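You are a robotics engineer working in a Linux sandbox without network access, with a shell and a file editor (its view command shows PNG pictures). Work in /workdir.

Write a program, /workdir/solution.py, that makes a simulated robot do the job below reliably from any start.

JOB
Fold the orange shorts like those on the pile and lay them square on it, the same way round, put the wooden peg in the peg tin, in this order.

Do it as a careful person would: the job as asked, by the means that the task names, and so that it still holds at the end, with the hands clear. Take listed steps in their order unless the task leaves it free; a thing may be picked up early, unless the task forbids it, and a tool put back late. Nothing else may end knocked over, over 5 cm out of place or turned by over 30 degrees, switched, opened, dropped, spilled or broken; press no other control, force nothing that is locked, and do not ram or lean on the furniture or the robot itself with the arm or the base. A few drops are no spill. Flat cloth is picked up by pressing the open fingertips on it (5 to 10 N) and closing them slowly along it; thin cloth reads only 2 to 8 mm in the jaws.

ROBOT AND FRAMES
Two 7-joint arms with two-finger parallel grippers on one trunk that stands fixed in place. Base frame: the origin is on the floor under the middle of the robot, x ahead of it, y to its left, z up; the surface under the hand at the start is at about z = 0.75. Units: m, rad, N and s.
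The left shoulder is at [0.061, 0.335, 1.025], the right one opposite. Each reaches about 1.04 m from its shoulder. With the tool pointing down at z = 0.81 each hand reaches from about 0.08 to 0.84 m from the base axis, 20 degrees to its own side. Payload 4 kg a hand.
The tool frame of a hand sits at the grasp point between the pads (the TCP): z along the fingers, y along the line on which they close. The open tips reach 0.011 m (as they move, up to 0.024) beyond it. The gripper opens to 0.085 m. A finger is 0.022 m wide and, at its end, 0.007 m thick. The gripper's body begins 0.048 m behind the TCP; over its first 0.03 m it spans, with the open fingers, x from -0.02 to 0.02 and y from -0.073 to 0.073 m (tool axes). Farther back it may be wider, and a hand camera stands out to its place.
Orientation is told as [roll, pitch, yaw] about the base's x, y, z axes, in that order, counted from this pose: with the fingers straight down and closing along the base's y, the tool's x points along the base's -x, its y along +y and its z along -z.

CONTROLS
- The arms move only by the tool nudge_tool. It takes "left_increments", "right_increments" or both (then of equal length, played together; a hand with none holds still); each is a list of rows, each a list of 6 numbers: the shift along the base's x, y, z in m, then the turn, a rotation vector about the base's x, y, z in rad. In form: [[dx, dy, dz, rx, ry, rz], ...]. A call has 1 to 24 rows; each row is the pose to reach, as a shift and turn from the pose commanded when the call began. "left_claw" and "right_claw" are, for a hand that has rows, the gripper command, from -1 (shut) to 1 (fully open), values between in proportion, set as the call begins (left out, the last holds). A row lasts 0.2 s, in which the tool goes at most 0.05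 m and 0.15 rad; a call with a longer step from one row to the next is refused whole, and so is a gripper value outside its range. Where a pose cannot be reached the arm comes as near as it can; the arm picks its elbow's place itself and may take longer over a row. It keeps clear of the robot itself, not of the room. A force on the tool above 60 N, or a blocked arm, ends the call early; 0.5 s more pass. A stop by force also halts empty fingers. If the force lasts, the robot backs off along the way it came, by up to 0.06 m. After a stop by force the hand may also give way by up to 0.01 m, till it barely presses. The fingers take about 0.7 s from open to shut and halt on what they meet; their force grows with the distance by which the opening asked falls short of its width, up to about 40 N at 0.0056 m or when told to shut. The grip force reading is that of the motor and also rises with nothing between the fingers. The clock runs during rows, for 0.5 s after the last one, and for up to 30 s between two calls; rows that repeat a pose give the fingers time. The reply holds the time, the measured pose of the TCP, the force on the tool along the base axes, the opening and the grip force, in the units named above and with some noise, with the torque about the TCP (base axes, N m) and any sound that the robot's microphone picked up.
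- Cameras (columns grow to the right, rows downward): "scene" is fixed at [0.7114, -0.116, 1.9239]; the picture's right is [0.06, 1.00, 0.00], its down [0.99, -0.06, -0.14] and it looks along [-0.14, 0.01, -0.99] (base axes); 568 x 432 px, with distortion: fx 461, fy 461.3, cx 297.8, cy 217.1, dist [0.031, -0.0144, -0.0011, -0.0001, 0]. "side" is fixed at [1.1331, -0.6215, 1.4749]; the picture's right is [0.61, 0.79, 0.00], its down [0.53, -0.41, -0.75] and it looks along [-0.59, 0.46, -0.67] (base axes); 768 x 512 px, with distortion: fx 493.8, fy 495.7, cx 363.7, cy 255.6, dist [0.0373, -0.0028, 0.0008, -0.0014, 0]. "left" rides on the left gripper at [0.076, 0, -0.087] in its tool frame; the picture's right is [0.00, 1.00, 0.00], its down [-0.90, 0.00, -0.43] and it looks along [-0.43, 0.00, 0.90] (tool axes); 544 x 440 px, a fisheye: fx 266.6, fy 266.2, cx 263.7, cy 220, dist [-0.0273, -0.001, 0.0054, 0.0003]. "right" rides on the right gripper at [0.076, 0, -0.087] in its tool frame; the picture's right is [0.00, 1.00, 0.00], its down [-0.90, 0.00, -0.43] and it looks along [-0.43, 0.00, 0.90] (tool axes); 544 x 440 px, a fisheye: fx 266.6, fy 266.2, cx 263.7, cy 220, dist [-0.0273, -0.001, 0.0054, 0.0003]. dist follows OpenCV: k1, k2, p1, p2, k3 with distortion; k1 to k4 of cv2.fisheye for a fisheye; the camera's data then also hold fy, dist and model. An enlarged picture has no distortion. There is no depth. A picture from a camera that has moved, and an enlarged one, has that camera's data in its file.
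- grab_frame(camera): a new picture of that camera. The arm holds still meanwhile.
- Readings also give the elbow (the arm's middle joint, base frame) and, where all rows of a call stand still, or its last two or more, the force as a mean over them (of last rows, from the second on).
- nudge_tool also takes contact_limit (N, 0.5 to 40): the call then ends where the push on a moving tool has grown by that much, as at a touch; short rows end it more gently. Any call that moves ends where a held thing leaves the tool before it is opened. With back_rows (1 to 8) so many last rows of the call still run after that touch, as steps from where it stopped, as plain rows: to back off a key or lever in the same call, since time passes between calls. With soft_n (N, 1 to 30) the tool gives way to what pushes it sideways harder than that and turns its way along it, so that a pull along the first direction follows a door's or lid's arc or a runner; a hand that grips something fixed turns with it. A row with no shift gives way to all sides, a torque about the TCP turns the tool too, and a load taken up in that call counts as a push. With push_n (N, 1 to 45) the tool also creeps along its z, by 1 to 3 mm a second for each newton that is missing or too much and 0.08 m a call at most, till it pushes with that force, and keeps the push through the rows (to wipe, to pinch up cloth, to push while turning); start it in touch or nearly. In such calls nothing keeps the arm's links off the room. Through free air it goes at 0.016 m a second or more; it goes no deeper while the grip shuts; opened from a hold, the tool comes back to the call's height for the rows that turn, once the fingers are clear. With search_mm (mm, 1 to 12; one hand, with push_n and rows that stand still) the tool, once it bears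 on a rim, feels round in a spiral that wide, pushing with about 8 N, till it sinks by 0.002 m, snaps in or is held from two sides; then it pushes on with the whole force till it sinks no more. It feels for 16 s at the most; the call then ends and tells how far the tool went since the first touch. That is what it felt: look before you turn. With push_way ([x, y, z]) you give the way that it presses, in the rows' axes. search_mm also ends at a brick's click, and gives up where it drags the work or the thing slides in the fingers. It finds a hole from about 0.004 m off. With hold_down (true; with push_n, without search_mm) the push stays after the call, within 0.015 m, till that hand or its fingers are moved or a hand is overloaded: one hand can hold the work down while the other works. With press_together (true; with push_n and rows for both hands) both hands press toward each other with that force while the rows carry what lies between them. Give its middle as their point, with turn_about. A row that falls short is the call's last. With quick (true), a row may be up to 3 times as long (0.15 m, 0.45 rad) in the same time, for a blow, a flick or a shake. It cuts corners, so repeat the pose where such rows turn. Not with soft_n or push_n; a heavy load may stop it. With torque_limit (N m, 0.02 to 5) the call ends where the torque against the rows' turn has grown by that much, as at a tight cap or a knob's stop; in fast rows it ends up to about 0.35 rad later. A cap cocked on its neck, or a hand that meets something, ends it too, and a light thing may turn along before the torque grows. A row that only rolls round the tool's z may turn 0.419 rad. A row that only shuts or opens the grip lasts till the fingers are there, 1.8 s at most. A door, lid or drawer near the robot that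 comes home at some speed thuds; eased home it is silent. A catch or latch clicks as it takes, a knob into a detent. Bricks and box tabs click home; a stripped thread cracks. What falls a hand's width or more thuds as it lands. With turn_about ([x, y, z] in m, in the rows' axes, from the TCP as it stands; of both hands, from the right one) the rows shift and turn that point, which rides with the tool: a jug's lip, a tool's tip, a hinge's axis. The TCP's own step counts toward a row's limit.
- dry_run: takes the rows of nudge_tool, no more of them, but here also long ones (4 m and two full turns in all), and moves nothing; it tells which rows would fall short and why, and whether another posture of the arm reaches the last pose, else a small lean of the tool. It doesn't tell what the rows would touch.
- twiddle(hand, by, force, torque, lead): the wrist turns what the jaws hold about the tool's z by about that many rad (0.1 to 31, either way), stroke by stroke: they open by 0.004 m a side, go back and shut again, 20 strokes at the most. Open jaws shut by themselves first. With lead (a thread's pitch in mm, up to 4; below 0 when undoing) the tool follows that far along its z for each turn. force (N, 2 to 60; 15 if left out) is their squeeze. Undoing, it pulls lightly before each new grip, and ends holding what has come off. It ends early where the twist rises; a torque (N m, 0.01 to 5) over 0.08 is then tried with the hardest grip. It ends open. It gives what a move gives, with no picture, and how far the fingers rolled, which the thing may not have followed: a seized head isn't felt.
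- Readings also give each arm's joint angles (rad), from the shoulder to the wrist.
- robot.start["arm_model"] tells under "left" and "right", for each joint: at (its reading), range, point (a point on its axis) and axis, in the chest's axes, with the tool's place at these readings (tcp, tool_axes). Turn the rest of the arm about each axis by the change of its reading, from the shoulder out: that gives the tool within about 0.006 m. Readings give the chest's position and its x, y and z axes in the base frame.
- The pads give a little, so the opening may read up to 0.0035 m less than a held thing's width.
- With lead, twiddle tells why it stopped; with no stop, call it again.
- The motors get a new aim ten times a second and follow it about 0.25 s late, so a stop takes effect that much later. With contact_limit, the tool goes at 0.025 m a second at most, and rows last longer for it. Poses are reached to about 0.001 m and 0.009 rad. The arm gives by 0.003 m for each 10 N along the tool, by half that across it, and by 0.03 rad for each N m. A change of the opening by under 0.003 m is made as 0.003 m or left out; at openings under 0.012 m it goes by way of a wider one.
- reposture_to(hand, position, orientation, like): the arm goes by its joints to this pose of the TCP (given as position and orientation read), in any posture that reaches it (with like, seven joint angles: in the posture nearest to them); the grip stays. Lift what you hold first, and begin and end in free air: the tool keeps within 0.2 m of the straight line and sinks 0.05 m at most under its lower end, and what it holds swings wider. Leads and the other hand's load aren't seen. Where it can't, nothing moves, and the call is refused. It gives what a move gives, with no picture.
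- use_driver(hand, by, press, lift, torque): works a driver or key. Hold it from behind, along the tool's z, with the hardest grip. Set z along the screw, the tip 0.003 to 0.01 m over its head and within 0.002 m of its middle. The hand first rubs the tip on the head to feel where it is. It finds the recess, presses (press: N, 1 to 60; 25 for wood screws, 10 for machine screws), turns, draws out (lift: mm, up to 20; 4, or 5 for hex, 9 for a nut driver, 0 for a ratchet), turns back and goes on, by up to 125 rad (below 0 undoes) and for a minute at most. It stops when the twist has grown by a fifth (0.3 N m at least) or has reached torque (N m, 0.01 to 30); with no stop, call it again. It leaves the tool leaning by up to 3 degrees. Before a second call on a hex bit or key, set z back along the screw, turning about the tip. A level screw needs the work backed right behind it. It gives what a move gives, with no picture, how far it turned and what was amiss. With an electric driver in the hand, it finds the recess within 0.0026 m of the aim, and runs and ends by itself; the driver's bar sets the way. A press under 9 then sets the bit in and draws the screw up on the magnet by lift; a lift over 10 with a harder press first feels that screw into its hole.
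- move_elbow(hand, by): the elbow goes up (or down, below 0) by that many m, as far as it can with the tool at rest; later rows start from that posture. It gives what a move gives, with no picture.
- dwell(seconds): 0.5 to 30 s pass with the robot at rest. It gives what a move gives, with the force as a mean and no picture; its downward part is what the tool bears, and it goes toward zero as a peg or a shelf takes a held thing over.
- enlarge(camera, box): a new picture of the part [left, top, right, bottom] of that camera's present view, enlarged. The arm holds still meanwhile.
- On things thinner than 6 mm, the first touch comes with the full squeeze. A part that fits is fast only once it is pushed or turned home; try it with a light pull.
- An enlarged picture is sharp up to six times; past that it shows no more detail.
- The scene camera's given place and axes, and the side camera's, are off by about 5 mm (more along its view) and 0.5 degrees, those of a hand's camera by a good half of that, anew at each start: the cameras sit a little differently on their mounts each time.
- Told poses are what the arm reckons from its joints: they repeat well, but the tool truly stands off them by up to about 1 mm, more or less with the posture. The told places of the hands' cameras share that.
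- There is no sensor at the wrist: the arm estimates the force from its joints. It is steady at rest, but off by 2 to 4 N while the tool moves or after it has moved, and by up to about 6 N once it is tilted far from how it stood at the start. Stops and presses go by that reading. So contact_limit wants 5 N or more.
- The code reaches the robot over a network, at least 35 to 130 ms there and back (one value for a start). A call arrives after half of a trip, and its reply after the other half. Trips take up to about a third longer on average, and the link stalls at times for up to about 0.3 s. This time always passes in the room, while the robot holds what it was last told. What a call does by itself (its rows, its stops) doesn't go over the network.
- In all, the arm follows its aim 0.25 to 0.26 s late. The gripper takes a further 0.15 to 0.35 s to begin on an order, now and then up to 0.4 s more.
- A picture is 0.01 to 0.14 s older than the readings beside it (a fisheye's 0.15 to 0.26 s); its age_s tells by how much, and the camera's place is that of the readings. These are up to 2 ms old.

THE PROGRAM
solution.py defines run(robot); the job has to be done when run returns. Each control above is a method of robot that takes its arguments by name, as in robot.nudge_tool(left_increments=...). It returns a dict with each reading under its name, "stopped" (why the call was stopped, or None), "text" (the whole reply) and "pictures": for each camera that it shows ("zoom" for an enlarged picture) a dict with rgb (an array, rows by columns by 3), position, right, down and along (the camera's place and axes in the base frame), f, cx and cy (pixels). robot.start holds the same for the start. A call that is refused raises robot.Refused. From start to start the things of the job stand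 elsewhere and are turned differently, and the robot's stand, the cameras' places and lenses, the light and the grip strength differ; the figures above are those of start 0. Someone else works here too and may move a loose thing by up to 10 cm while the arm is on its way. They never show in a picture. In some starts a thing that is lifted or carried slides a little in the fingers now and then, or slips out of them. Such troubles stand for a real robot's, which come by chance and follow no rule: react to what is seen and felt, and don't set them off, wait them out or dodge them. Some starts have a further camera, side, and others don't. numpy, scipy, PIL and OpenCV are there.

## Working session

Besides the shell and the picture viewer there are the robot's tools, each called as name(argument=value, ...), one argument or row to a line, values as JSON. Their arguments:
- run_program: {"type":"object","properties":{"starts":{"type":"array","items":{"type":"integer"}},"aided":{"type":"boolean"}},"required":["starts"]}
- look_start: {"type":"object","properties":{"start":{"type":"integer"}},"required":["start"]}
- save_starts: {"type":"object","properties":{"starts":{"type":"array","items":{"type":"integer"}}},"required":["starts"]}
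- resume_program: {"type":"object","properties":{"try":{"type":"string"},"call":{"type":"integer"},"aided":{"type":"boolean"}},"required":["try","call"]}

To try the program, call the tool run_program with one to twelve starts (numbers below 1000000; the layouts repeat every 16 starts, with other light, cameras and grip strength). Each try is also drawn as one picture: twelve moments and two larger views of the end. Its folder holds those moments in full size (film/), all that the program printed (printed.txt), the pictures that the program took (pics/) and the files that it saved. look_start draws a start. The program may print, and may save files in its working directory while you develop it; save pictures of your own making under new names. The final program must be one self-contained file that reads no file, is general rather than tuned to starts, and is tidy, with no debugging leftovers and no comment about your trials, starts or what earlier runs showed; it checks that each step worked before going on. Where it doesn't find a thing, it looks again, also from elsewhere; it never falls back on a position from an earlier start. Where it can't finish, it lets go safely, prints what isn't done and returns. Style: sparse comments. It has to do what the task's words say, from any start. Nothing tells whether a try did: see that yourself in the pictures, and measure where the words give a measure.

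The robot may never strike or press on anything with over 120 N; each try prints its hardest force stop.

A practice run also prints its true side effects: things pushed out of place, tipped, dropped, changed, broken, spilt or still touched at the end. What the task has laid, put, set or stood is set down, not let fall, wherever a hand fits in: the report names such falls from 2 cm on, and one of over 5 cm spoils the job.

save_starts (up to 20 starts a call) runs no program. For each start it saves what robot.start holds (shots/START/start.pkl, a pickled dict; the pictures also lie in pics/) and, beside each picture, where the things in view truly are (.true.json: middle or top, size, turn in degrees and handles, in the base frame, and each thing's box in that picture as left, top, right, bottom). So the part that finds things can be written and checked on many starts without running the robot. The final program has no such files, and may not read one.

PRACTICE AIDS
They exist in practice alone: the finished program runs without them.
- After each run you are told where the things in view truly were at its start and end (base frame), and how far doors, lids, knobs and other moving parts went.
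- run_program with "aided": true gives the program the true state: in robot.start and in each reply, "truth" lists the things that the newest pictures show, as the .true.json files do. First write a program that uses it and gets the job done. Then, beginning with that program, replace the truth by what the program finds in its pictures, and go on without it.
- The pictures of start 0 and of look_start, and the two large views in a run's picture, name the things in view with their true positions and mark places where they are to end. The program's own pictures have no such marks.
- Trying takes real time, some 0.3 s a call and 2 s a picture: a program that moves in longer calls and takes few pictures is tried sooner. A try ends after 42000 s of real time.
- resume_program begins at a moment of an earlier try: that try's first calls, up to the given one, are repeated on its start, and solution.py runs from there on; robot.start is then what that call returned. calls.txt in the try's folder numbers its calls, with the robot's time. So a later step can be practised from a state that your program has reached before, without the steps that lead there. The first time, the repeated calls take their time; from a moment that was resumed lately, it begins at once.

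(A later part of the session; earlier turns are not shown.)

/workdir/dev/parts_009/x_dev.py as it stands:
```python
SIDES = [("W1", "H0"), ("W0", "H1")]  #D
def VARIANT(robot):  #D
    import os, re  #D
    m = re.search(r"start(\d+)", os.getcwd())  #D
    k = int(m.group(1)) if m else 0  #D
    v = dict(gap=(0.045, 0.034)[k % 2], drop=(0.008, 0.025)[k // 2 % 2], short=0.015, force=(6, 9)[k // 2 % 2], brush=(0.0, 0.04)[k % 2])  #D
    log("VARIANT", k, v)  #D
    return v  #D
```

```bash
cd /workdir && cat dev/parts/d_job.py dev/parts/x_dev.py dev/build.py
```

```text
class Job:
    def __init__(self, robot):
        self.rig = Rig(robot)
        self.pile = self.tin = self.peg = self.site = None
        self.shots = 0  #D
        self.variant = VARIANT(robot)  #D

    # Looking

    def to_survey(self):
        self.rig.go({h: pose((0.41, 0.2 * SIDE[h]), 1.27, PI, (0.35, 0)) for h in HANDS}, gaps=dict.fromkeys(HANDS, 0.085))

    def park(self, h):
        return pose((0.38, 0.5 * SIDE[h]), 1.15)

    def over(self, h, p, height):
        """The pose from which the hand's camera has p, height below it, in the clear part of its view."""
        return pose(np.asarray(p)[:2] - [0.046, 0], TABLE + height - 0.1, PI, (0.2, 0))

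    def look_at_cloth(self):
        self.to_survey()
        rough = Cloth([self.rig.zoom(h).flat() for h in HANDS])
        pictures = [self.rig.zoom(h, rough.rim[::5], 0.04) for h in HANDS]
        cloth = Cloth([p.flat(z=TABLE + 0.003) for p in pictures], grow(rough.mask, 16))
        self.shots += 1  #D
        t = self.rig.truth  #D
        log("LOOK %d area %.3f" % (self.shots, cloth.area), t and ([np.round(c, 3).tolist() for c in t["own_corners"]], t["neck"], t["lies_open"], t["top_z"]))  #D
        pickle.dump(dict(mask=np.packbits(cloth.mask), truth=t, pics=[vars(p) for p in pictures], site=self.site, pile=self.pile), open("look%02d.pkl" % self.shots, "wb"))  #D
        return cloth

    def find_pile(self, near=None):
        if near is None:
            green = solid(agreed([self.rig.zoom("right").flat(z=PILE_TOP)], is_green) & (GRID[..., 0] > 0.24))
            if green.sum() * RES ** 2 < 0.02:
                raise Trouble("the pile is not in view")
            near = GRID[green].mean(0)
        self.rig.go({"right": self.over("right", near, 0.42)})
        green = solid(agreed([self.rig.zoom("right", near, 0.24, PILE_TOP).flat(z=PILE_TOP)], is_green))
        found, misfit = fit_shape(green, FOLDED)
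        log("PILE", found.round(3), round(misfit, 2))  #D
        if misfit > 0.4:
            raise Trouble("the pile's outline is unclear")
        self.pile = found
        self.pile_dist = distance(paint(place(found, FOLDED))) - 0.008

    def find_tin(self, near=None):
        picture = self.rig.zoom("left", near, 0.16)
        xy = patch(near, 0.16, 0.001) if near is not None else GRID
        rgb, valid = picture.flat(xy, TABLE + 0.028)
        for blob in blobs(grow(is_blue(rgb) & valid & (xy[..., 0] > 0.22), 1)):
            middle, length, width, angle = box_of(xy[blob])
            if 0.075 < length < 0.135 and 0.05 < width < 0.105:
                log("TIN", middle.round(3), round(length, 3), round(width, 3), round(np.degrees(angle)))  #D
                return np.r_[middle, angle]
        return None

    def find_peg(self, spots, half):
        found = []
        for spot in spots:
            found += peg_shapes(self.rig.zoom("left", spot, half), np.asarray(spot), half)
        if not found:
            return None
        score, middle, angle = max(found, key=lambda f: f[0])
        log("PEG", middle.round(3), round(np.degrees(angle)), [round(f[0]) for f in found])  #D
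        return np.r_[middle, angle]

    def survey(self):
        for h in HANDS:
            self.rig.repose(h, self.park(h))
        self.rig.go({h: self.over(h, (0.47, 0.35 * SIDE[h]), 0.55) for h in HANDS}, gaps=dict.fromkeys(HANDS, 0.085))
        self.tin = self.find_tin()
        self.peg = self.find_peg([(0.52, 0.25), (0.52, 0.45)], 0.2)
        self.find_pile()
        self.choose_sites()

    def crowding(self, poses, shape, weights):
        """How badly the shape, at each of the poses, crowds the pile, the tin and the peg."""
        area = paint(shape + [0.5, 0])
        inner = GRID[::10, ::10][area[::10, ::10]] - [0.5, 0]
        pts = placed(poses, np.vstack([along(shape, 0.03, closed=True), inner]))
        cost = weights[0] * lacking(sample(self.pile_dist, pts).min(1), 0.025)
        for thing, size, margin, weight in ((self.tin, (0.05, 0.038), 0.04, weights[1]), (self.peg, (0.036, 0.009), 0.025, weights[2])):
            if thing is not None:
                dist = distance(paint(place(thing, np.array([[1, 1], [1, -1], [-1, -1], [-1, 1]]) * size)))
                cost += weight * lacking(sample(dist, pts).min(1), margin)
        return cost + 8 * lacking(pts[..., 0].min(1), 0.31) + 8 * lacking(0.94, pts[..., 0].max(1))

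    def choose_sites(self):
        """Where to spread the shorts, waistband near, and where to lay them halved, waistband to the left."""
        def grid(xs, ys, angles):
            return np.array([(x, y, a) for x in np.arange(*xs, 0.015) for y in np.arange(*ys, 0.015) for a in np.radians(np.arange(*angles, 5))])

        def reach(poses, p, h):
            return np.linalg.norm(placed(poses, np.array([p]))[:, 0] - SHOULDER[h][:2], axis=1)

        poses = grid((0.31, 0.48), (-0.15, 0.2), (-20, 11))
        far = reach(poses, (0.43, 0), "right")
        cost = self.crowding(poses, WHOLE, (0.5, 6, 0.1)) + 0.1 * lacking(0.74, far) + 5 * lacking(0.85, far) + 0.01 * poses[:, 2] ** 2
        self.site = poses[np.argmin(cost)]
        log("SITE", self.site.round(3), "cost %.5f" % cost.min())  #D
        poses = grid((0.42, 0.86), (0.05, 0.55), (-140, -84))
        cost = self.crowding(poses, HALF, (2, 6, 1)) + 0.002 * (poses[:, 2] + 2.1) ** 2
        cost += 0.3 * lacking(0.7, reach(poses, (CROSS_FOLD, 0.25), "right")) + 2 * lacking(0.8, reach(poses, (CROSS_FOLD, 0.25), "right"))
        cost += 2 * lacking(0.95, reach(poses, (0.02, 0.4), "left")) + 2 * lacking(0.96, placed(poses, np.array([[0.4, 0.42]]))[:, 0, 0])
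        self.half_site = poses[np.argmin(cost)]
        log("SITE2", self.half_site.round(3), "cost %.5f" % cost.min())  #D

    # Taking and leaving cloth

    def floor(self, p):
        """The height that the fingertips must stay above to open at p."""
        by_tin = self.tin is not None and norm(p[:2] - self.tin[:2]) < 0.085
        return PILE_TOP - 0.008 if by_tin or sample(self.pile_dist, p[None, :2])[0] < 0.035 else TABLE

    def grip_on(self, h, tip, cloth, closing=None, end=None, gap=0.045):
        """The best (cost, pose) to pinch at a tip, the fingers closing about along closing; end is (place, turn) ahead."""
        want = heading(tip.inward) if closing is None else heading(closing) - PI / 2
        middle = natural_yaw(h, tip.p)
        options = []
        for yaw in middle + wrap(want + np.radians(np.arange(0, 360, 15)) - middle):
            cost = (0.2 if closing is None else 0.6) * abs(wrap(2 * (yaw - want))) / 2 + 0.08 * abs(yaw - middle)
            if end is not None:
                cost += 0.8 * max(abs(yaw + end[1] - natural_yaw(h, end[0])) - 2.0, 0)
            if abs(yaw - middle) < 2.2:
                options.append((cost, yaw))
        spots = patch(tip.p, 0.07, 0.002).reshape(-1, 2)
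        spots = spots[np.argsort(np.linalg.norm(spots - tip.p, axis=1))]
        best = None
        for cost, yaw in sorted(options):
            if best and cost >= best[0]:
                break
            fingers = np.outer([1, -1], way(yaw + PI / 2)) * (gap / 2 + 0.003)
            on_cloth = sample(cloth.dist, spots[:, None] + fingers).max(1) < -0.007
            beside = sample(self.pile_dist, spots[:, None] + 1.4 * fingers)
            level = (beside.max(1) < -0.015) | (beside.min(1) > 0.012)
            if not (on_cloth & level).any():
                continue
            k = np.argmax(on_cloth & level)
            q = least_lean(h, spots[k], PILE_TOP if beside[k].max() < 0 else TABLE, yaw, gap)
            if q is not None:
                cost += norm(q[4:]) + 10 * max(norm(spots[k] - tip.p) - 0.04, 0)
                best = (cost, q) if best is None or cost < best[0] else best
        return best

    def pair(self, left, right, cloth, closings=(None, None), gap=0.045):
        turn = -wrap(heading(left.p - right.p) - PI / 2)
        grips = {h: self.grip_on(h, t, cloth, c, ((0.6, 0.2 * SIDE[h]), turn), gap) for h, t, c in zip(HANDS, (left, right), closings)}
        if None in grips.values() or abs(turn) > 1.9:
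            return None
        grips = {h: g[1] for h, g in grips.items()}
        log("PAIR gap %.3f" % arm_gap(grips), left.p.round(2), right.p.round(2), *[g.round(3) for g in grips.values()])  #D
        return grips if arm_gap(grips) > 0.15 else None

    def pinch(self, grips, gaps, clear=0.04, force=6):
        """Presses the open fingertips on the cloth and shuts them; gives the thickness in each hand."""
        rig = self.rig
        ways = {h: [pose(rig.place(h) + 0.6 * (q[:3] - rig.place(h)), max(rig.place(h)[2] - 0.2, 0.98), q[3], q[4:]),
                    raised(q, clear + 0.06), raised(q, clear)] for h, q in grips.items()}
        for h in HANDS:
            if h not in grips:
                ways[h] = [self.park(h)] * 3
        rig.go(ways, gaps=gaps)
        rig.go({h: raised(q, -0.001) for h, q in grips.items()}, contact_limit=force)
        if len(grips) == 2:
            now = {h: rig.pose(h) for h in HANDS}
            for h in HANDS:
                toward = unit(grips[OTHER[h]][:2] - grips[h][:2])
                share = abs(way(grips[h][3] + PI / 2) @ toward)
                now[h] = shifted(now[h], toward * gaps[h] / 2 * share * (share > 0.5))
            rig.go(now, speed=0.012, push_n=force)
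        rig.stay(dict.fromkeys(grips, 0.0), rows=2, push_n=force)
        held = {h: rig.width(h) for h in grips}
        if min(held.values()) < 0.001:
            raise Trouble("the fingers shut on nothing")
        return held

    def check_held(self, hands):
        if any(self.rig.width(h) < 0.001 for h in hands):
            raise Trouble("the cloth slipped out")

    def release(self, hands, brush=(0, 0), gap=0.04):
        rig = self.rig
        rig.stay(dict.fromkeys(hands, gap))
        ways = {}
        for h in hands:
            q = shifted(rig.pose(h), np.asarray(brush))
            back = np.r_[frame(q)[:, 2], 0, 0, 0]
            ways[h] = [q, q - 0.03 * back, raised(q, 0.06) - 0.05 * back]
        rig.go(ways, speed=0.03)

    def let_go(self):
        """Lays whatever the hands still hold on the free part of the table and opens them."""
        rig = self.rig
        for _ in range(3):
            holding = [h for h in HANDS if 0.001 < rig.width(h) < 0.03]
            try:
                if len(holding) == 1 and rig.place(holding[0])[2] > 0.9:
                    h = holding[0]
                    rig.go({h: rig.pose(h), OTHER[h]: self.park(OTHER[h])})
                    self.lay_strip(h)
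                    return [rig.place(h)[:2]]
                if holding and rig.place(holding[0])[2] > 0.9:
                    rig.go({h: pose((0.78, self.site[1] + 0.12 * SIDE[h]), 0.85, rig.pose(h)[3]) for h in HANDS})
                self.release(HANDS)
                break
            except Trouble:
                continue
        return []

    def take_two(self, grips, gaps, **options):
        held = self.pinch(grips, gaps, **options)
        angle = PI / 2 + wrap(heading(grips["left"][:2] - grips["right"][:2]) - PI / 2)
        self.twist = {h: grips[h][3] - angle for h in HANDS}
        return held

    def bar(self):
        """The line between the hands: middle, direction, length."""
        left, right = self.rig.place("left"), self.rig.place("right")
        return np.r_[(left + right) / 2, PI / 2 + wrap(heading(left - right) - PI / 2), norm(left - right)]

    def carry(self, bars, splay=0.0, **options):
        """Takes the line between the hands through the bars, the tools turning with it; a sixth figure leans them back."""
        now = np.r_[self.bar(), 0]
        ways = {h: [] for h in HANDS}
        for goal in bars:
            goal = np.r_[goal, 0][:6]
            steps = 1 + int(abs(goal[3] - now[3]) / 0.4)
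            for b in np.linspace(now, goal, steps + 1)[1:]:
                for h in HANDS:
                    out = b[:2] + SIDE[h] * b[4] / 2 * way(b[3]) - SHOULDER[h][:2]
                    b[:2] -= unit(out) * max(norm(out) - np.sqrt(1.0 - (b[2] - 1.025) ** 2), 0)
                for h in HANDS:
                    p = b[:2] + SIDE[h] * b[4] / 2 * way(b[3])
                    middle = natural_yaw(h, p)
                    yaw = np.clip(b[3] + self.twist[h], middle - 2.45, middle + 2.45)
                    ways[h].append(pose(p, b[2], yaw, b[5] * way(b[3] - PI / 2) - SIDE[h] * splay * way(b[3])))
            now = goal
        self.rig.go(ways, **options)
        self.check_held(HANDS)

    def stretch(self, most):
        """Draws the hands apart until the cloth is taut; gives their distance."""
        rig = self.rig
        line = rig.place("left") - rig.place("right")
        step = unit(line[:2]) * max(most - norm(line), 0.002) / 2
        taut = rig.go({h: shifted(rig.pose(h), SIDE[h] * step) for h in HANDS}, speed=0.02, contact_limit=6)
        self.check_held(HANDS)
        log("SPAN %.3f from %.3f" % (self.bar()[4], norm(line)), taut)  #D
        return self.bar()[4] - 0.012 * taut

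    def lay(self, end, angle, span, hang, drag, inward=True, floor=TABLE, lean=0.0, height=0.04, splay=0.0):
        """Lets the hanging cloth touch down and draws it out, so that the held edge arrives at end."""
        back = way(angle - PI / 2) * (1 if inward else -1)
        bar = lambda d, z, lean=0.0: np.r_[end + d * back, floor + z, angle, span, lean]
        first = hang + drag + 0.05
        self.carry([bar(first - 0.12, hang + 0.06)], splay)
        self.carry([bar(first, hang + 0.04), bar(first - 0.06, hang - 0.02), bar(hang - 0.07, hang - 0.055)], splay)
        self.carry([bar(0.05, height + 0.04, lean), bar(0, height, lean)], splay)

    # Spreading

    def lay_strip(self, h):
        """Hangs the shorts from one hand and lays them out in a strip across the far part of the table."""
        rig = self.rig
        pile = place(self.pile, FOLDED)
        x = float(np.clip(pile[:, 0].max() + 0.14, 0.78, 0.85))
        y = max(0.48 * SIDE[h], pile[:, 1].min() + 0.03)
        top, q = np.array([0.68, y - 0.62 * SIDE[h]]), rig.pose(h)
        rig.go({h: [pose(q[:2] + 0.3 * (top - q[:2]), max(q[2], 1.15), q[3]), pose(top, 1.5, natural_yaw(h, top))]}, rest=2)
        self.check_held([h])
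        yaw = natural_yaw(h, (x, y))
        rig.go({h: [pose((x - 0.02, y - 0.4 * SIDE[h]), 1.2, yaw), pose((x, y), 0.8, yaw)]})
        self.release([h])

    def hold_up(self, grips, cloth, most, gap=0.045):
        """Hangs the shorts from two points; gives the span at which they are taut."""
        self.take_two(grips, dict.fromkeys(HANDS, gap))
        now = self.bar()
        span = min(now[4], most - 0.06)
        first = now[:2] + 0.7 * (cloth.middle - now[:2])
        self.carry([[min(first[0], 0.72), 0.8 * first[1], 1.1, (now[3] + PI / 2) / 2, span], [0.68, self.site[1], 1.33, PI / 2, span]])
        return self.stretch(most)

    def lay_by_ends(self, grips, cloth):
        """Hangs the shorts from two far corners and lays them out toward the far edge."""
        taut = self.hold_up(grips, cloth, 0.71)
        span = taut - np.interp(taut, (0.5, 0.62), (0.01, self.variant["relax"]))
        drag = np.clip(0.42 - self.site[0], -0.02, 0.08)
        self.lay(np.array([0.9, self.site[1]]), PI / 2, span, 0.47, drag, inward=False)
        self.release(HANDS)

    def lay_by_waist(self, grips, cloth):
        span = self.hold_up(grips, cloth, 0.4, self.variant["gap"])
        end = place(self.site, [0.04, 0])
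        drag = np.clip(0.44 - end[0] + self.variant["more"], 0, 0.1)
        floor = max(self.floor(p) for p in place(self.site, [[0.04, 0.17], [0.04, -0.17]]))
        self.lay(end, self.site[2] + PI / 2, span, 0.47, drag, lean=0.2, height=floor - TABLE + self.variant["height"])
        self.release(HANDS)

    def waist_grips(self, cloth, lie):
        u, v = way(lie[2]), way(lie[2] + PI / 2)
        corners = [cloth.corner(place(lie, WAIST * [1, s]), unit(s * v - u)) for s in (1, -1)]
        closings = [[u, u], [v - u, v + u], [v, v]][self.variant["closing"]]
        options = [self.pair(*corners[::k], cloth, closings[::k], self.variant["gap"]) for k in (1, -1)]
        return max(filter(None, options), key=arm_gap, default=None)

    def spread_step(self, cloth, left_at):
        """One move toward the open shorts; left_at is where the hands last let go, and is given anew."""
        rig = self.rig
        lie, misfit = cloth.waist()
        log("WAIST", lie, round(misfit, 2))  #D
        W = np.array(rig.truth["own_corners"])[2:, :2]  #D
        misfit = 1  #D
        if cloth.area > 0.115 and norm(W[0] - W[1]) > 0.22 and all(min(norm(t.p - w) for t in cloth.tips) < 0.055 for w in W):  #D
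            a = heading(W[0] - W[1]) + PI / 2  #D
            lie, misfit = np.r_[W.mean(0), a + PI * (way(a) @ (cloth.middle - W[0]) < 0)], 0  #D
            log("WAIST BY TRUTH")  #D
        grips = misfit < 0.45 and self.waist_grips(cloth, lie)
        if grips:
            log("ACT waist")  #D
            self.lay_by_waist(grips, cloth)
            return "waist"
        if left_at:
            line = along(left_at * 2, 0.03)
            depth = lambda t: np.linalg.norm(line - t.p, axis=1).min()
            order = sorted(cloth.tips, key=depth, reverse=True)
            for fresh in [t for t in order[:3] if depth(t) > max(0.2, depth(order[0]) - 0.08)]:
                other = max(cloth.tips, key=lambda t: norm(t.p - fresh.p))
                if norm(other.p - fresh.p) > (0.58 if len(left_at) == 1 else 0.42):
                    grips = self.pair(*sorted((fresh, other), key=lambda t: -t.p[1]), cloth)
                    if grips:
                        log("ACT ends")  #D
                        self.lay_by_ends(grips, cloth)
                        return [rig.place(h)[:2] for h in HANDS]
            rank = lambda t: -2 * depth(t)
        else:
            rank = lambda t: t.cover
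        options = []
        for t in sorted(cloth.tips, key=rank)[:4]:
            for h in HANDS:
                grip = self.grip_on(h, t, cloth)
                if grip:
                    options.append((rank(t) + 0.1 * grip[0], h, grip[1]))
        if not options:
            raise Trouble("no corner is in reach")
        _, h, q = min(options, key=lambda o: o[0])
        log("ACT strip", h, q.round(2))  #D
        self.pinch({h: q}, {h: 0.045}, clear=0.05)
        self.lay_strip(h)
        return [rig.place(h)[:2]]

    # Folding

    def inseams(self, cloth, lie, gap):
        """The place nearest to the hems where the open fingers span both inseams."""
        uv = np.array([(u, v) for u in np.arange(0.3, 0.47, 0.005) for v in np.arange(-0.09, 0.09, 0.003)])
        pts = place(lie, uv)
        across = way(lie[2] + PI / 2) * (gap / 2 + 0.003)
        bite = -np.maximum(sample(cloth.dist, pts + across), sample(cloth.dist, pts - across))
        notch = sample(cloth.dist, pts + 0.02 * way(lie[2]))
        score = np.minimum(uv[:, 0], 0.435) + 0.5 * np.minimum(bite, 0.035) + np.clip(notch, -0.03, 0) - 0.3 * np.abs(uv[:, 1])
        k = np.argmax(np.where(bite > 0.018, score, -1))
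        log("INSEAM", uv[k].round(3), "bite %.3f notch %.3f" % (bite[k], notch[k]))  #D
        return pts[k] if bite[k] > 0.018 else None

    def halve(self, cloth, lie):
        """Lifts the open shorts along their middle, so that the halves hang together, and lays them down so."""
        gaps = {"left": 0.04, "right": 0.08}
        spots = {"left": place(lie, [0.02, 0]), "right": self.inseams(cloth, lie, gaps["right"])}
        if spots["right"] is None:
            raise Trouble("the legs lie too far apart")
        while sample(cloth.dist, spots["left"] + np.outer([0.023, -0.023], way(lie[2] + PI / 2))).max() > -0.012:
            spots["left"] = spots["left"] + 0.003 * way(lie[2])
        grips = roomiest(spots, dict.fromkeys(HANDS, lie[2] + PI), TABLE, gaps)
        log("ACT halve", "gap %.3f" % arm_gap(grips), *[g.round(2) for g in grips.values()])  #D
        held = self.take_two(grips, gaps, clear=0.02)
        log("HELD", held)  #D
        now, site = self.bar(), self.half_site
        u, v = local(lie, spots["right"])[0], 0.04
        span = norm(spots["left"] - spots["right"]) + self.variant["taut"]
        ends = place(site, [[local(lie, spots["left"])[0], v], [u, v + 0.25 * max(u - 0.275, 0)]])
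        self.carry([np.r_[now[:2], 0.95, now[3], span], np.r_[now[:2], 1.1, now[3], span], np.r_[0.66, now[1], 1.12, 2.2, span]])
        self.snap()  #D
        self.lay(ends.mean(0), heading(ends[0] - ends[1]), span, 0.27, 0.08, lean=self.variant["lean"], height=0.04)
        self.release(HANDS, -self.variant["brush"] * way(site[2] + PI / 2))

    def ridge_grips(self, lie, gap):
        """Poses to pinch the halved shorts at both ends of the cross fold, as far apart as the arms allow."""
        turn = wrap(self.pile[2] + PI - lie[2])
        spots, yaws = {}, {}
        for h, v in RIDGE.items():
            spots[h], end = place(lie, [CROSS_FOLD, v]), place(self.pile, [0, -v])
            yaws[h] = min((lie[2] + PI / 2 + k * PI for k in range(-2, 4)),
                          key=lambda a: max(abs(a - natural_yaw(h, spots[h])), abs(a + turn - natural_yaw(h, end))))
        return roomiest(spots, yaws, TABLE + 0.004, dict.fromkeys(HANDS, gap))

    def lay_on_pile(self, lie):
        """Lifts the halved shorts by the line of the cross fold and lays them on the pile, waistband on top."""
        gap = 0.05
        grips = self.ridge_grips(lie, gap)
        log("ACT ridge", "gap %.3f" % arm_gap(grips), *[g.round(2) for g in grips.values()])  #D
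        held = self.take_two(grips, dict.fromkeys(HANDS, gap), clear=0.02, force=self.variant["force"])
        log("HELD", held)  #D
        now = self.bar()
        span = RIDGE["right"] - RIDGE["left"] + 0.003
        angle = self.pile[2] + PI / 2
        self.carry([np.r_[now[:2], 0.92, now[3], span], np.r_[now[:2], 1.1, (now[3] + angle) / 2, span]], 0.2, speed=0.035)
        self.snap()  #D
        end = place(self.pile, [0.03, -(RIDGE["left"] + RIDGE["right"]) / 2])
        self.lay(end, angle, span, 0.25, 0.07, floor=PILE_TOP, lean=self.variant["lean"], height=0.048, splay=0.2)
        self.release(HANDS, -self.variant["brush"] * way(self.pile[2]))

    def look_at_pile(self):
        middle = place(self.pile, FOLDED).mean(0)
        self.rig.go({"right": self.over("right", middle, 0.42), "left": self.park("left")}, gaps=dict.fromkeys(HANDS, 0.085))
        picture = self.rig.zoom("right", middle, 0.26, PILE_TOP)
        mask = solid(agreed([picture.flat(z=PILE_TOP + 0.01)], is_orange))
        found, misfit = fit_shape(mask, FOLDED, self.pile[2] + np.array([-0.2, 0, 0.2]))
        self.shots += 1  #D
        log("LOOK %d pile" % self.shots, (found - self.pile).round(3), round(misfit, 2), self.rig.truth)  #D
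        pickle.dump(dict(mask=np.packbits(mask), truth=self.rig.truth, pics=[vars(picture)], pile=self.pile), open("look%02d.pkl" % self.shots, "wb"))  #D
        return found, misfit

    def snap(self):  #D
        self.rig.robot.grab_frame(camera="side" if "side" in self.rig.robot.start["pictures"] else "scene")  #D

    def fold_shorts(self):
        last = []
        for _ in range(11):
            try:
                cloth = self.look_at_cloth()
                if last == "half":
                    lie, misfit = fit_shape(cloth.mask, HALF, self.half_site[2] + np.array([-0.2, 0, 0.2]))
                    log("HALF", lie.round(3), round(misfit, 2), "off", (lie - self.half_site).round(3))  #D
                    if misfit < 0.65:
                        self.lay_on_pile(lie)
                        return self.look_at_pile()
                elif last == "waist":
                    lie, misfit = cloth.waist(self.site)
                    log("OPEN", lie, round(misfit, 2), "off", lie is not None and (lie - self.site).round(3))  #D
                    if misfit < 0.6 and (cloth.area > 0.185 or self.shots > 7) and self.inseams(cloth, lie, 0.08) is not None:
                        self.halve(cloth, lie)
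                        last = "half"
                        continue
                if isinstance(last, str):
                    last = [self.rig.place(h)[:2] for h in HANDS] if last == "half" else list(place(self.site, [WAIST, WAIST * [1, -1]]))
                    cloth.waist = lambda: (None, 1.0)  #D
                    self.rig.truth = dict(own_corners=np.zeros((4, 3)))  #D
                last = self.spread_step(cloth, last)
            except Trouble as trouble:
                log("TROUBLE", trouble)  #D
                last = self.let_go()
        raise Trouble("the shorts would not lie flat")

    # The peg

    def put_peg(self):
        rig = self.rig
        rig.go({"left": self.over("left", (self.peg[:2] + self.tin[:2]) / 2, 0.4), "right": self.park("right")})
        tin = self.find_tin(self.tin[:2])
        peg = self.find_peg([self.peg[:2]], 0.17)
        middle = natural_yaw("left", peg)
        yaw = middle + wrap(2 * (peg[2] - middle)) / 2
        grip = touching(peg[:2], TABLE, yaw, 0, 0.04)
        rig.go({"left": [raised(grip, 0.1), raised(grip, 0.015)]}, gaps={"left": 0.04})
        rig.go({"left": raised(grip, 0.003)}, contact_limit=6)
        rig.stay({"left": 0.0})
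        log("PEG HELD", rig.width("left"))  #D
        middle = natural_yaw("left", tin)
        drop = pose(tin, grip[2] + 0.006, middle + wrap(2 * (tin[2] - middle)) / 2)
        rig.go({"left": [raised(grip, 0.08), raised(drop, 0.075), raised(drop, 0.015)]}, speed=0.03)
        rig.go({"left": raised(drop, -0.002)}, contact_limit=6)
        rig.stay({"left": 0.028})
        rig.go({"left": [raised(drop, 0.08), self.over("left", tin, 0.3)]})
        rig.zoom("left", tin[:2], 0.09)


def run(robot):
    job = Job(robot)
    job.survey()
    if job.peg is None or job.tin is None: log("MISSING", job.peg, job.tin)  #D
    try:
        job.fold_shorts()
    except Trouble as trouble:
        print("not done:", trouble)
        job.let_go()
    job.put_peg()
def VARIANT(robot):  #D
    import os, re  #D
    m = re.search(r"start(\d+)", os.getcwd())  #D
    k = int(m.group(1)) if m else 0  #D
    v = dict(closing=k % 3, gap=(0.045, 0.034)[k // 3 % 2], relax=(0.09, 0.06)[k // 2 % 2], more=0.0, height=(0.04, 0.055)[k % 2],  #D
             taut=(0.008, 0.0)[k // 4 % 2], lean=(0.5, 0.0)[k % 2], brush=(0.0, 0.04)[k // 2 % 2], force=(6, 9)[k // 3 % 2])  #D
    log("VARIANT", k, v)  #D
    return v  #D
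import sys,re,glob
src=''.join(open(f).read() for f in sorted(glob.glob('/workdir/dev/parts/*.py')))
open('/workdir/dev/sol.py','w').write(src)
if 'final' in sys.argv:
    src=''.join(l for l in src.splitlines(True) if not l.rstrip().endswith('#D'))
    src=re.sub(r'\n{4,}','\n\n\n',src).rstrip()+'\n'
if 'dry' in sys.argv:
    src="import sys\nsys.path.insert(0,'/workdir/dev')\nfrom dry import run\n"
open('/workdir/solution.py','w').write(src)
print(len(src.splitlines()),'lines')
```

```bash
cd /workdir && ls runs | tail -40 && cat dev/fake2.py && cat dev/dry.py && cat dev/looks.py
```

```text
007_start4
007_start7
008_start1
008_start10
008_start11
008_start5
008_start6
008_start7
008_start8
008_start9
009_start0
009_start1
009_start10
009_start11
009_start13
009_start2
009_start3
009_start4
009_start6
009_start7
009_start8
009_start9
010_start4
011_start11
012_start0
012_start1
012_start10
012_start11
012_start2
012_start3
012_start4
012_start5
012_start6
012_start7
012_start8
012_start9
013_start0
013_start2
013_start6
013_start9
import sys,os,pickle,json,glob,time,numpy as np,cv2
from scipy.spatial.transform import Rotation as Rot
sys.path.insert(0,'/workdir/dev')
import sol as S
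PILES={1:(0.312,-0.248,0.341),4:(0.40,-0.15,0.0),6:(0.36,-0.399,0.333),7:(0.496,-0.131,-0.158),8:(0.387,-0.239,0.051),9:(0.346,-0.292,0.228)}
def layout(s):
    th={}
    for f in glob.glob(f'/workdir/shots/{s}/pics/*.true.json'):
        for t in json.load(open(f))['things']:
            if t['name']!='folded shorts' or t['centre'][2]>0.77: th[t['name']]=t
    if s in PILES: pile=np.array(PILES[s])
    else:
        t=th['folded shorts']; a=np.radians(t['yaw']+90); pile=np.r_[np.array(t['centre'][:2])-S.place(np.array([0,0,a]),[0.139,-0.1585]),a]
    return pile,np.r_[(th['peg tin'].get('top') or th['peg tin']['centre'])[:2],np.radians(th['peg tin']['yaw'])],np.r_[th['wooden peg']['centre'][:2],np.radians(th['wooden peg']['yaw'])],th['orange walking shorts']
BOX=np.array([[1,1],[1,-1],[-1,-1],[-1,1]])
class Fake:
    class Refused(Exception): pass
    def __init__(s,i):
        s.start=pickle.load(open(f'/workdir/shots/{i}/start.pkl','rb')); s.st=dict(s.start); s.st['text']=''
        s.pile,s.tin,s.peg,t=layout(i); s.set(np.array(t['centre'][:2])+0.12*np.array([S.way(a)*(1+0.25*(k%2)) for k,a in enumerate(np.arange(8)*np.pi/4)]),[[0,0]]*4); s.tight=[]; s.span=0.6; s.what=''
    def set(s,poly,corners,z=0.752): s.cloth=poly; s.z=z; s.truth=dict(own_corners=[list(c)+[0.75] for c in corners],neck=0,lies_open=0,top_z=0)
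    def nudge_tool(s,**k):
        s.st=dict(s.st); s.st['stopped']=None; P={}
        for h in S.HANDS:
            p0=np.array(s.st[h+'_position']); r0=Rot.from_euler('xyz',s.st[h+'_orientation'])
            rows=np.array(k.get(h+'_increments',[[0]*6]),float); assert len(rows)<=24
            if h+'_increments' in k:
                n=len(rows); assert np.linalg.norm(np.diff(np.r_[[np.zeros(3)],rows[:,:3]],axis=0),axis=1).max()<=0.05
                if 'contact_limit' in k and len(k)==3 and abs(rows[-1,2])<1e-3:
                    d=np.linalg.norm(np.array(s.st0['left'])-s.st0['right']); rows=rows*np.clip((s.span-d)/2/np.linalg.norm(rows[-1,:3]),0,1); s.st['stopped']='force'
            P[h]=[]
            for r in rows:
                s.st[h+'_position']=list(p0+r[:3]); s.st[h+'_orientation']=list((Rot.from_rotvec(r[3:])*r0).as_euler('xyz'))
                g=S.Rig(s); g.last=s.st; P[h].append(g.pose(h))
            rooms=[S.posture(h,q)[0] for q in P[h]]
            if min(rooms)<0.02: s.tight.append((s.what,h,round(min(rooms),2),P[h][np.argmin(rooms)].round(2).tolist()))
            if h+'_claw' in k: s.st[h+'_gripper_width']=max(0.004,(k[h+'_claw']+1)*0.0425)
        s.forward({h:P[h] for h in S.HANDS if h+'_increments' in k},k)
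        gaps=[S.arm_gap({h:P[h][min(i,len(P[h])-1)] for h in S.HANDS}) for i in range(0,n,2)]
        if min(gaps)<0.15: s.tight.append((s.what,'gap',round(min(gaps),3)))
        s.st0={h:s.st[h+'_position'] for h in S.HANDS}
        s.st['clock']+=0.5+0.2*n
        return s.st
    def reposture_to(s,hand,position,orientation,like):
        s.st=dict(s.st); s.st[hand+'_position']=position; s.st[hand+'_orientation']=orientation; return s.st
    def forward(s,P,k): pass
    def grab_frame(s,camera): return {}
    def dwell(s,seconds): return s.st
    def enlarge(s,camera,box):
        R=Rot.from_euler('xyz',s.st[camera+'_orientation']).as_matrix()@S.DOWN
        p=np.array(s.st[camera+'_position'])+R@[0.076,0,-0.087]; ax=np.array([[0,1,0],[-0.9028,0,-0.43],[-0.43,0,0.9028]])@R.T
        c=(np.array([[box[i],box[j]] for i in (0,2) for j in (1,3)])-[263.7,220])/266.5; t=np.linalg.norm(c,axis=1,keepdims=True); c=np.clip(c/t*np.tan(np.minimum(t*(1+.027*t*t),1.4)),-2.14,2.14)
        lo,hi=c.min(0),c.max(0); f=544/(hi-lo).max(); cc=272-f*(lo+hi)/2
        im=np.full((544,544,3),(215,175,120),np.uint8)
        for poly,z,col in [(S.place(s.pile,S.FOLDED),0.782,(110,125,80)),(S.place(s.tin,BOX*(0.05,0.038)),0.778,(60,95,150)),(S.place(s.peg,BOX*(0.036,0.008)),0.757,(250,225,160)),(s.cloth,s.z,(205,120,75))]:
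            v=(np.c_[poly,np.full(len(poly),z)]-p)@ax.T; cv2.fillPoly(im,[np.round((v[:,:2]/np.maximum(v[:,2:],0.02)*f+cc)*16).astype(np.int32)],col,cv2.LINE_AA,4)
        im=np.clip(im+np.random.normal(0,1.5,im.shape),0,255).astype(np.uint8)
        return {'pictures':{'zoom':dict(rgb=im,position=p,right=ax[0],down=ax[1],along=ax[2],f=f,cx=cc[0],cy=cc[1])},'truth':[s.truth]}
def hook(name,after=None):
    f=getattr(S.Job,name)
    if hasattr(f,'orig'): f=f.orig
    def g(self,*a,**k):
        self.rig.robot.what=name; out=f(self,*a,**k)
        if after: after(self,self.rig.robot,*a)
        return out
    g.orig=f; setattr(S.Job,name,g)
def a_strip(j,r,h):
    e=j.rig.place(h)[:2]; r.n=getattr(r,'n',0)+1; o=e-[0,(0.64 if r.n>1 else 0.45)*S.SIDE[h]]; m=(e+o)/2
    r.set(np.array([e,m+[0.12,0],o,m-[0.12,0]]),[o,m,e,m]); r.span=0.62
def a_out(j,r,g,c):
    L,R=j.rig.place('left')[:2]+[0.04,0],j.rig.place('right')[:2]+[0.04,0]; r.m=getattr(r,'m',0)+1
    if r.m==1:
        T=R+[-0.43,0.14]; P=np.array([L,R,R+[-0.25,0],T,T+[0.08,0.25],T+[0.26,0.2],L+[-0.2,-0.15]])
        if r.mirror: P[:,1]=L[1]+R[1]-P[:,1]
        r.set(P,[L,T,R,(L+R)/2]); r.span=0.66
    else:
        M=(L+R)/2; r.set(np.array([L,M+[-0.17,0],R,M+[-0.46,-0.187],M+[-0.46,0.187]]),[L,R,M+[-0.46,-0.187],M+[-0.46,0.187]]); r.span=0.33
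def flat(r,lie):
    P=S.WHOLE.copy(); P[5,1]=0.025; P[7,1]=-0.025
    c=S.place(lie,P); r.set(c,[c[4],c[8],c[-1],c[0]])
def hooks():
    hook('lay_strip',a_strip); hook('lay_by_ends',a_out); hook('lay_by_waist',lambda j,r,g,c:flat(r,j.site))
    hook('halve',lambda j,r,c,lie:r.set(S.place(j.half_site,S.HALF),[[0,0]]*4)); hook('lay_on_pile',lambda j,r,lie:r.set(S.place(j.pile,S.FOLDED),[[0,0]]*4,0.792)); hook('put_peg'); hook('survey')
if __name__=='__main__':
    hooks(); ims=[]
    for i in map(int,sys.argv[1:]):
        d=f'/tmp/fk/start{i}'; os.makedirs(d,exist_ok=True); os.chdir(d); open('log.txt','w')
        r=Fake(i); r.mirror=i%2; t=time.time(); keep=[]; J=S.Job; S.Job=lambda robot:keep.append(J(robot)) or keep[0]; S.run(r); S.Job=J; j=keep[0]
        L=open('log.txt').read().split('\n')
        print(i,'clock %.0f cpu %.0f'%(r.st['clock'],time.time()-t),' | '.join(l[:44] if l.startswith(('SITE','TROUBLE','ACT h','ACT r')) else l.split()[1] for l in L if l.startswith(('SITE','TROUBLE','ACT'))))
        for x in r.tight: print('    ',x)
        im=np.full((240,320,3),235,np.uint8); px=lambda P:np.int32((np.array(P)[:,::-1]-[-0.7,0.1])*240)
        for P,c in ((S.place(r.pile,S.FOLDED),(60,140,60)),(S.place(j.site,S.WHOLE),(70,130,230)),(S.place(r.tin,BOX*(0.05,0.038)),(200,80,30)),(S.place(r.peg,BOX*(0.036,0.009)),(0,0,0))): cv2.fillPoly(im,[px(P)],c)
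        cv2.polylines(im,[px(S.place(j.half_site,S.HALF))],True,(0,0,160),2); cv2.putText(im,str(i),(3,14),0,0.5,(0,0,0)); ims.append(im)
    ims+=[ims[0]*0]*(-len(ims)%4); cv2.imwrite('/tmp/sites%s.png'%sys.argv[1],np.vstack([np.hstack(ims[i:i+4]) for i in range(0,len(ims),4)]))
import os,re,numpy as np,fake2,sol as S
def out(*a):
    with open('dry.txt','a') as f: print(*a,file=f)
class Dry(fake2.Fake):
    def show(s,tag):
        r=s.real.last; extra=[l[:170] for l in r["text"].split("\n") if 'reach' in l or 'stopped' in l]
        out(s.what[:9],tag,'t%.1f'%r['clock'],*['%s %s | %s'%(h[0],' '.join('%.2f'%v for v in s.real.pose(h)),' '.join('%.1f'%v for v in r[h+'_joint angles'])) for h in S.HANDS],*extra)
    def forward(s,P,k):
        P={h:[np.r_[q[:2],max(q[2],0.86),q[3:]] for q in p] for h,p in P.items()}
        for _ in range(3):
            a={h+'_increments':s.real.rows(h,p) for h,p in P.items()}; a.update({n:v for n,v in k.items() if n.endswith('claw')})
            s.real.last=s.real.robot.nudge_tool(**a); s.show('n%d'%len(a[next(iter(a))]))
            if all(S.norm(s.real.place(h)-p[-1][:3])<0.02 for h,p in P.items()): break
            out('SHORT'); P={h:[p[-1]]*12 for h,p in P.items()}
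    def reposture_to(s,**k):
        s.real.last=s.real.robot.reposture_to(**k); s.show('repose'); return super().reposture_to(**k)
def run(robot):
    i=int(re.search(r'start(\d+)',os.getcwd()).group(1)); fake2.hooks()
    r=Dry(i%16); r.real=S.Rig(robot); r.mirror=i%2; S.run(r)
import sys,glob,pickle,re; sys.path.insert(0,'/workdir/dev')
import numpy as np,cv2
import sol as S
def load(f):
    d=pickle.load(open(f,'rb')); d['mask']=np.unpackbits(d['mask'])[:372*720].reshape(372,720)>0
    P=[]
    for v in d['pics']:
        p=S.Picture.__new__(S.Picture); p.__dict__.update(v); P.append(p)
    d['pics']=P; return d
def acts(run):
    out={};k=0
    for l in open(f'/workdir/runs/{run}/log.txt'):
        if l.startswith('LOOK'): k=int(l.split()[1]); out[k]=[]
        elif k and l.startswith(('STRIP','END','SIDE','PULL','TROUBLE','SPAN','HALF ','RIDGE','ACT')):
            w=l.split(); out[k].append(w[1] if w[0]=='SPAN' else 'T:'+w[2][:5]+w[3][:4] if w[0]=='TROUBLE' and len(w)>3 else ' '.join(w[1:3]) if w[0]=='ACT' else w[0][:4]+(w[1][:2] if w[0] in('PULL','STRIP') else ''))
    return out
def tile(f,size=300,half=0.42,text=''):
    d=load(f); m=d['mask']; pts=S.GRID[m]; c=(pts.min(0)+pts.max(0))/2; res=2*half/size
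    xy=c+np.stack(np.meshgrid((np.arange(size)-size/2)*res,(np.arange(size)-size/2)*res,indexing='ij'),-1)
    p=d['pics'][0 if c[1]>0 or len(d['pics'])<2 else 1]; im=np.ascontiguousarray(p.flat(xy,0.753)[0][...,::-1])
    px=lambda q:(int((q[1]-c[1])/res+size/2),int((q[0]-c[0])/res+size/2))
    t=d['truth']
    if t:
        for n,q in zip('HhwW',t['own_corners']): cv2.circle(im,px(q),2,(255,255,255),-1); cv2.putText(im,n,px(q),0,0.4,(0,0,0),1)
        text='%.2f '%t['lies_open']+text
    cv2.putText(im,text,(2,12),0,0.42,(0,0,0),3); cv2.putText(im,text,(2,12),0,0.42,(255,255,0),1)
    return im
if __name__=='__main__':
    size,cols,lo,hi=map(int,sys.argv[1:5]); rows=[]
    for run in sys.argv[5:]:
        A=acts(run); ims=[tile(f,size,text='%s.%d '%(run.split('start')[1],k+1)+' '.join(A.get(k+1,[]))) for k,f in enumerate(sorted(glob.glob(f'/workdir/runs/{run}/look*.pkl'))) if lo<=k+1<=hi]
        ims+=[np.zeros((size,size,3),np.uint8)]*(-len(ims)%cols)
        rows+=[np.hstack(ims[i:i+cols]) for i in range(0,len(ims),cols)]
    cv2.imwrite('/tmp/s.png',np.vstack(rows))
```

View /workdir/start0/pics/000_scene.png

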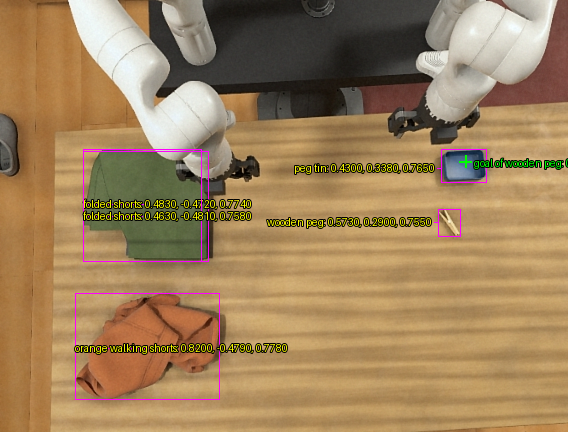

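```bash
cd /workdir && python3 dev/looks.py 170 11 1 11 012_start0 012_start1 012_start2 012_start3 012_start4 012_start5 012_start6 012_start7 012_start8 012_start9 012_start10 012_start11 && python3 -c "
import cv2; im=cv2.imread('/tmp/s.png'); print(im.shape)"
```

```text
(2040, 1870, 3)
```

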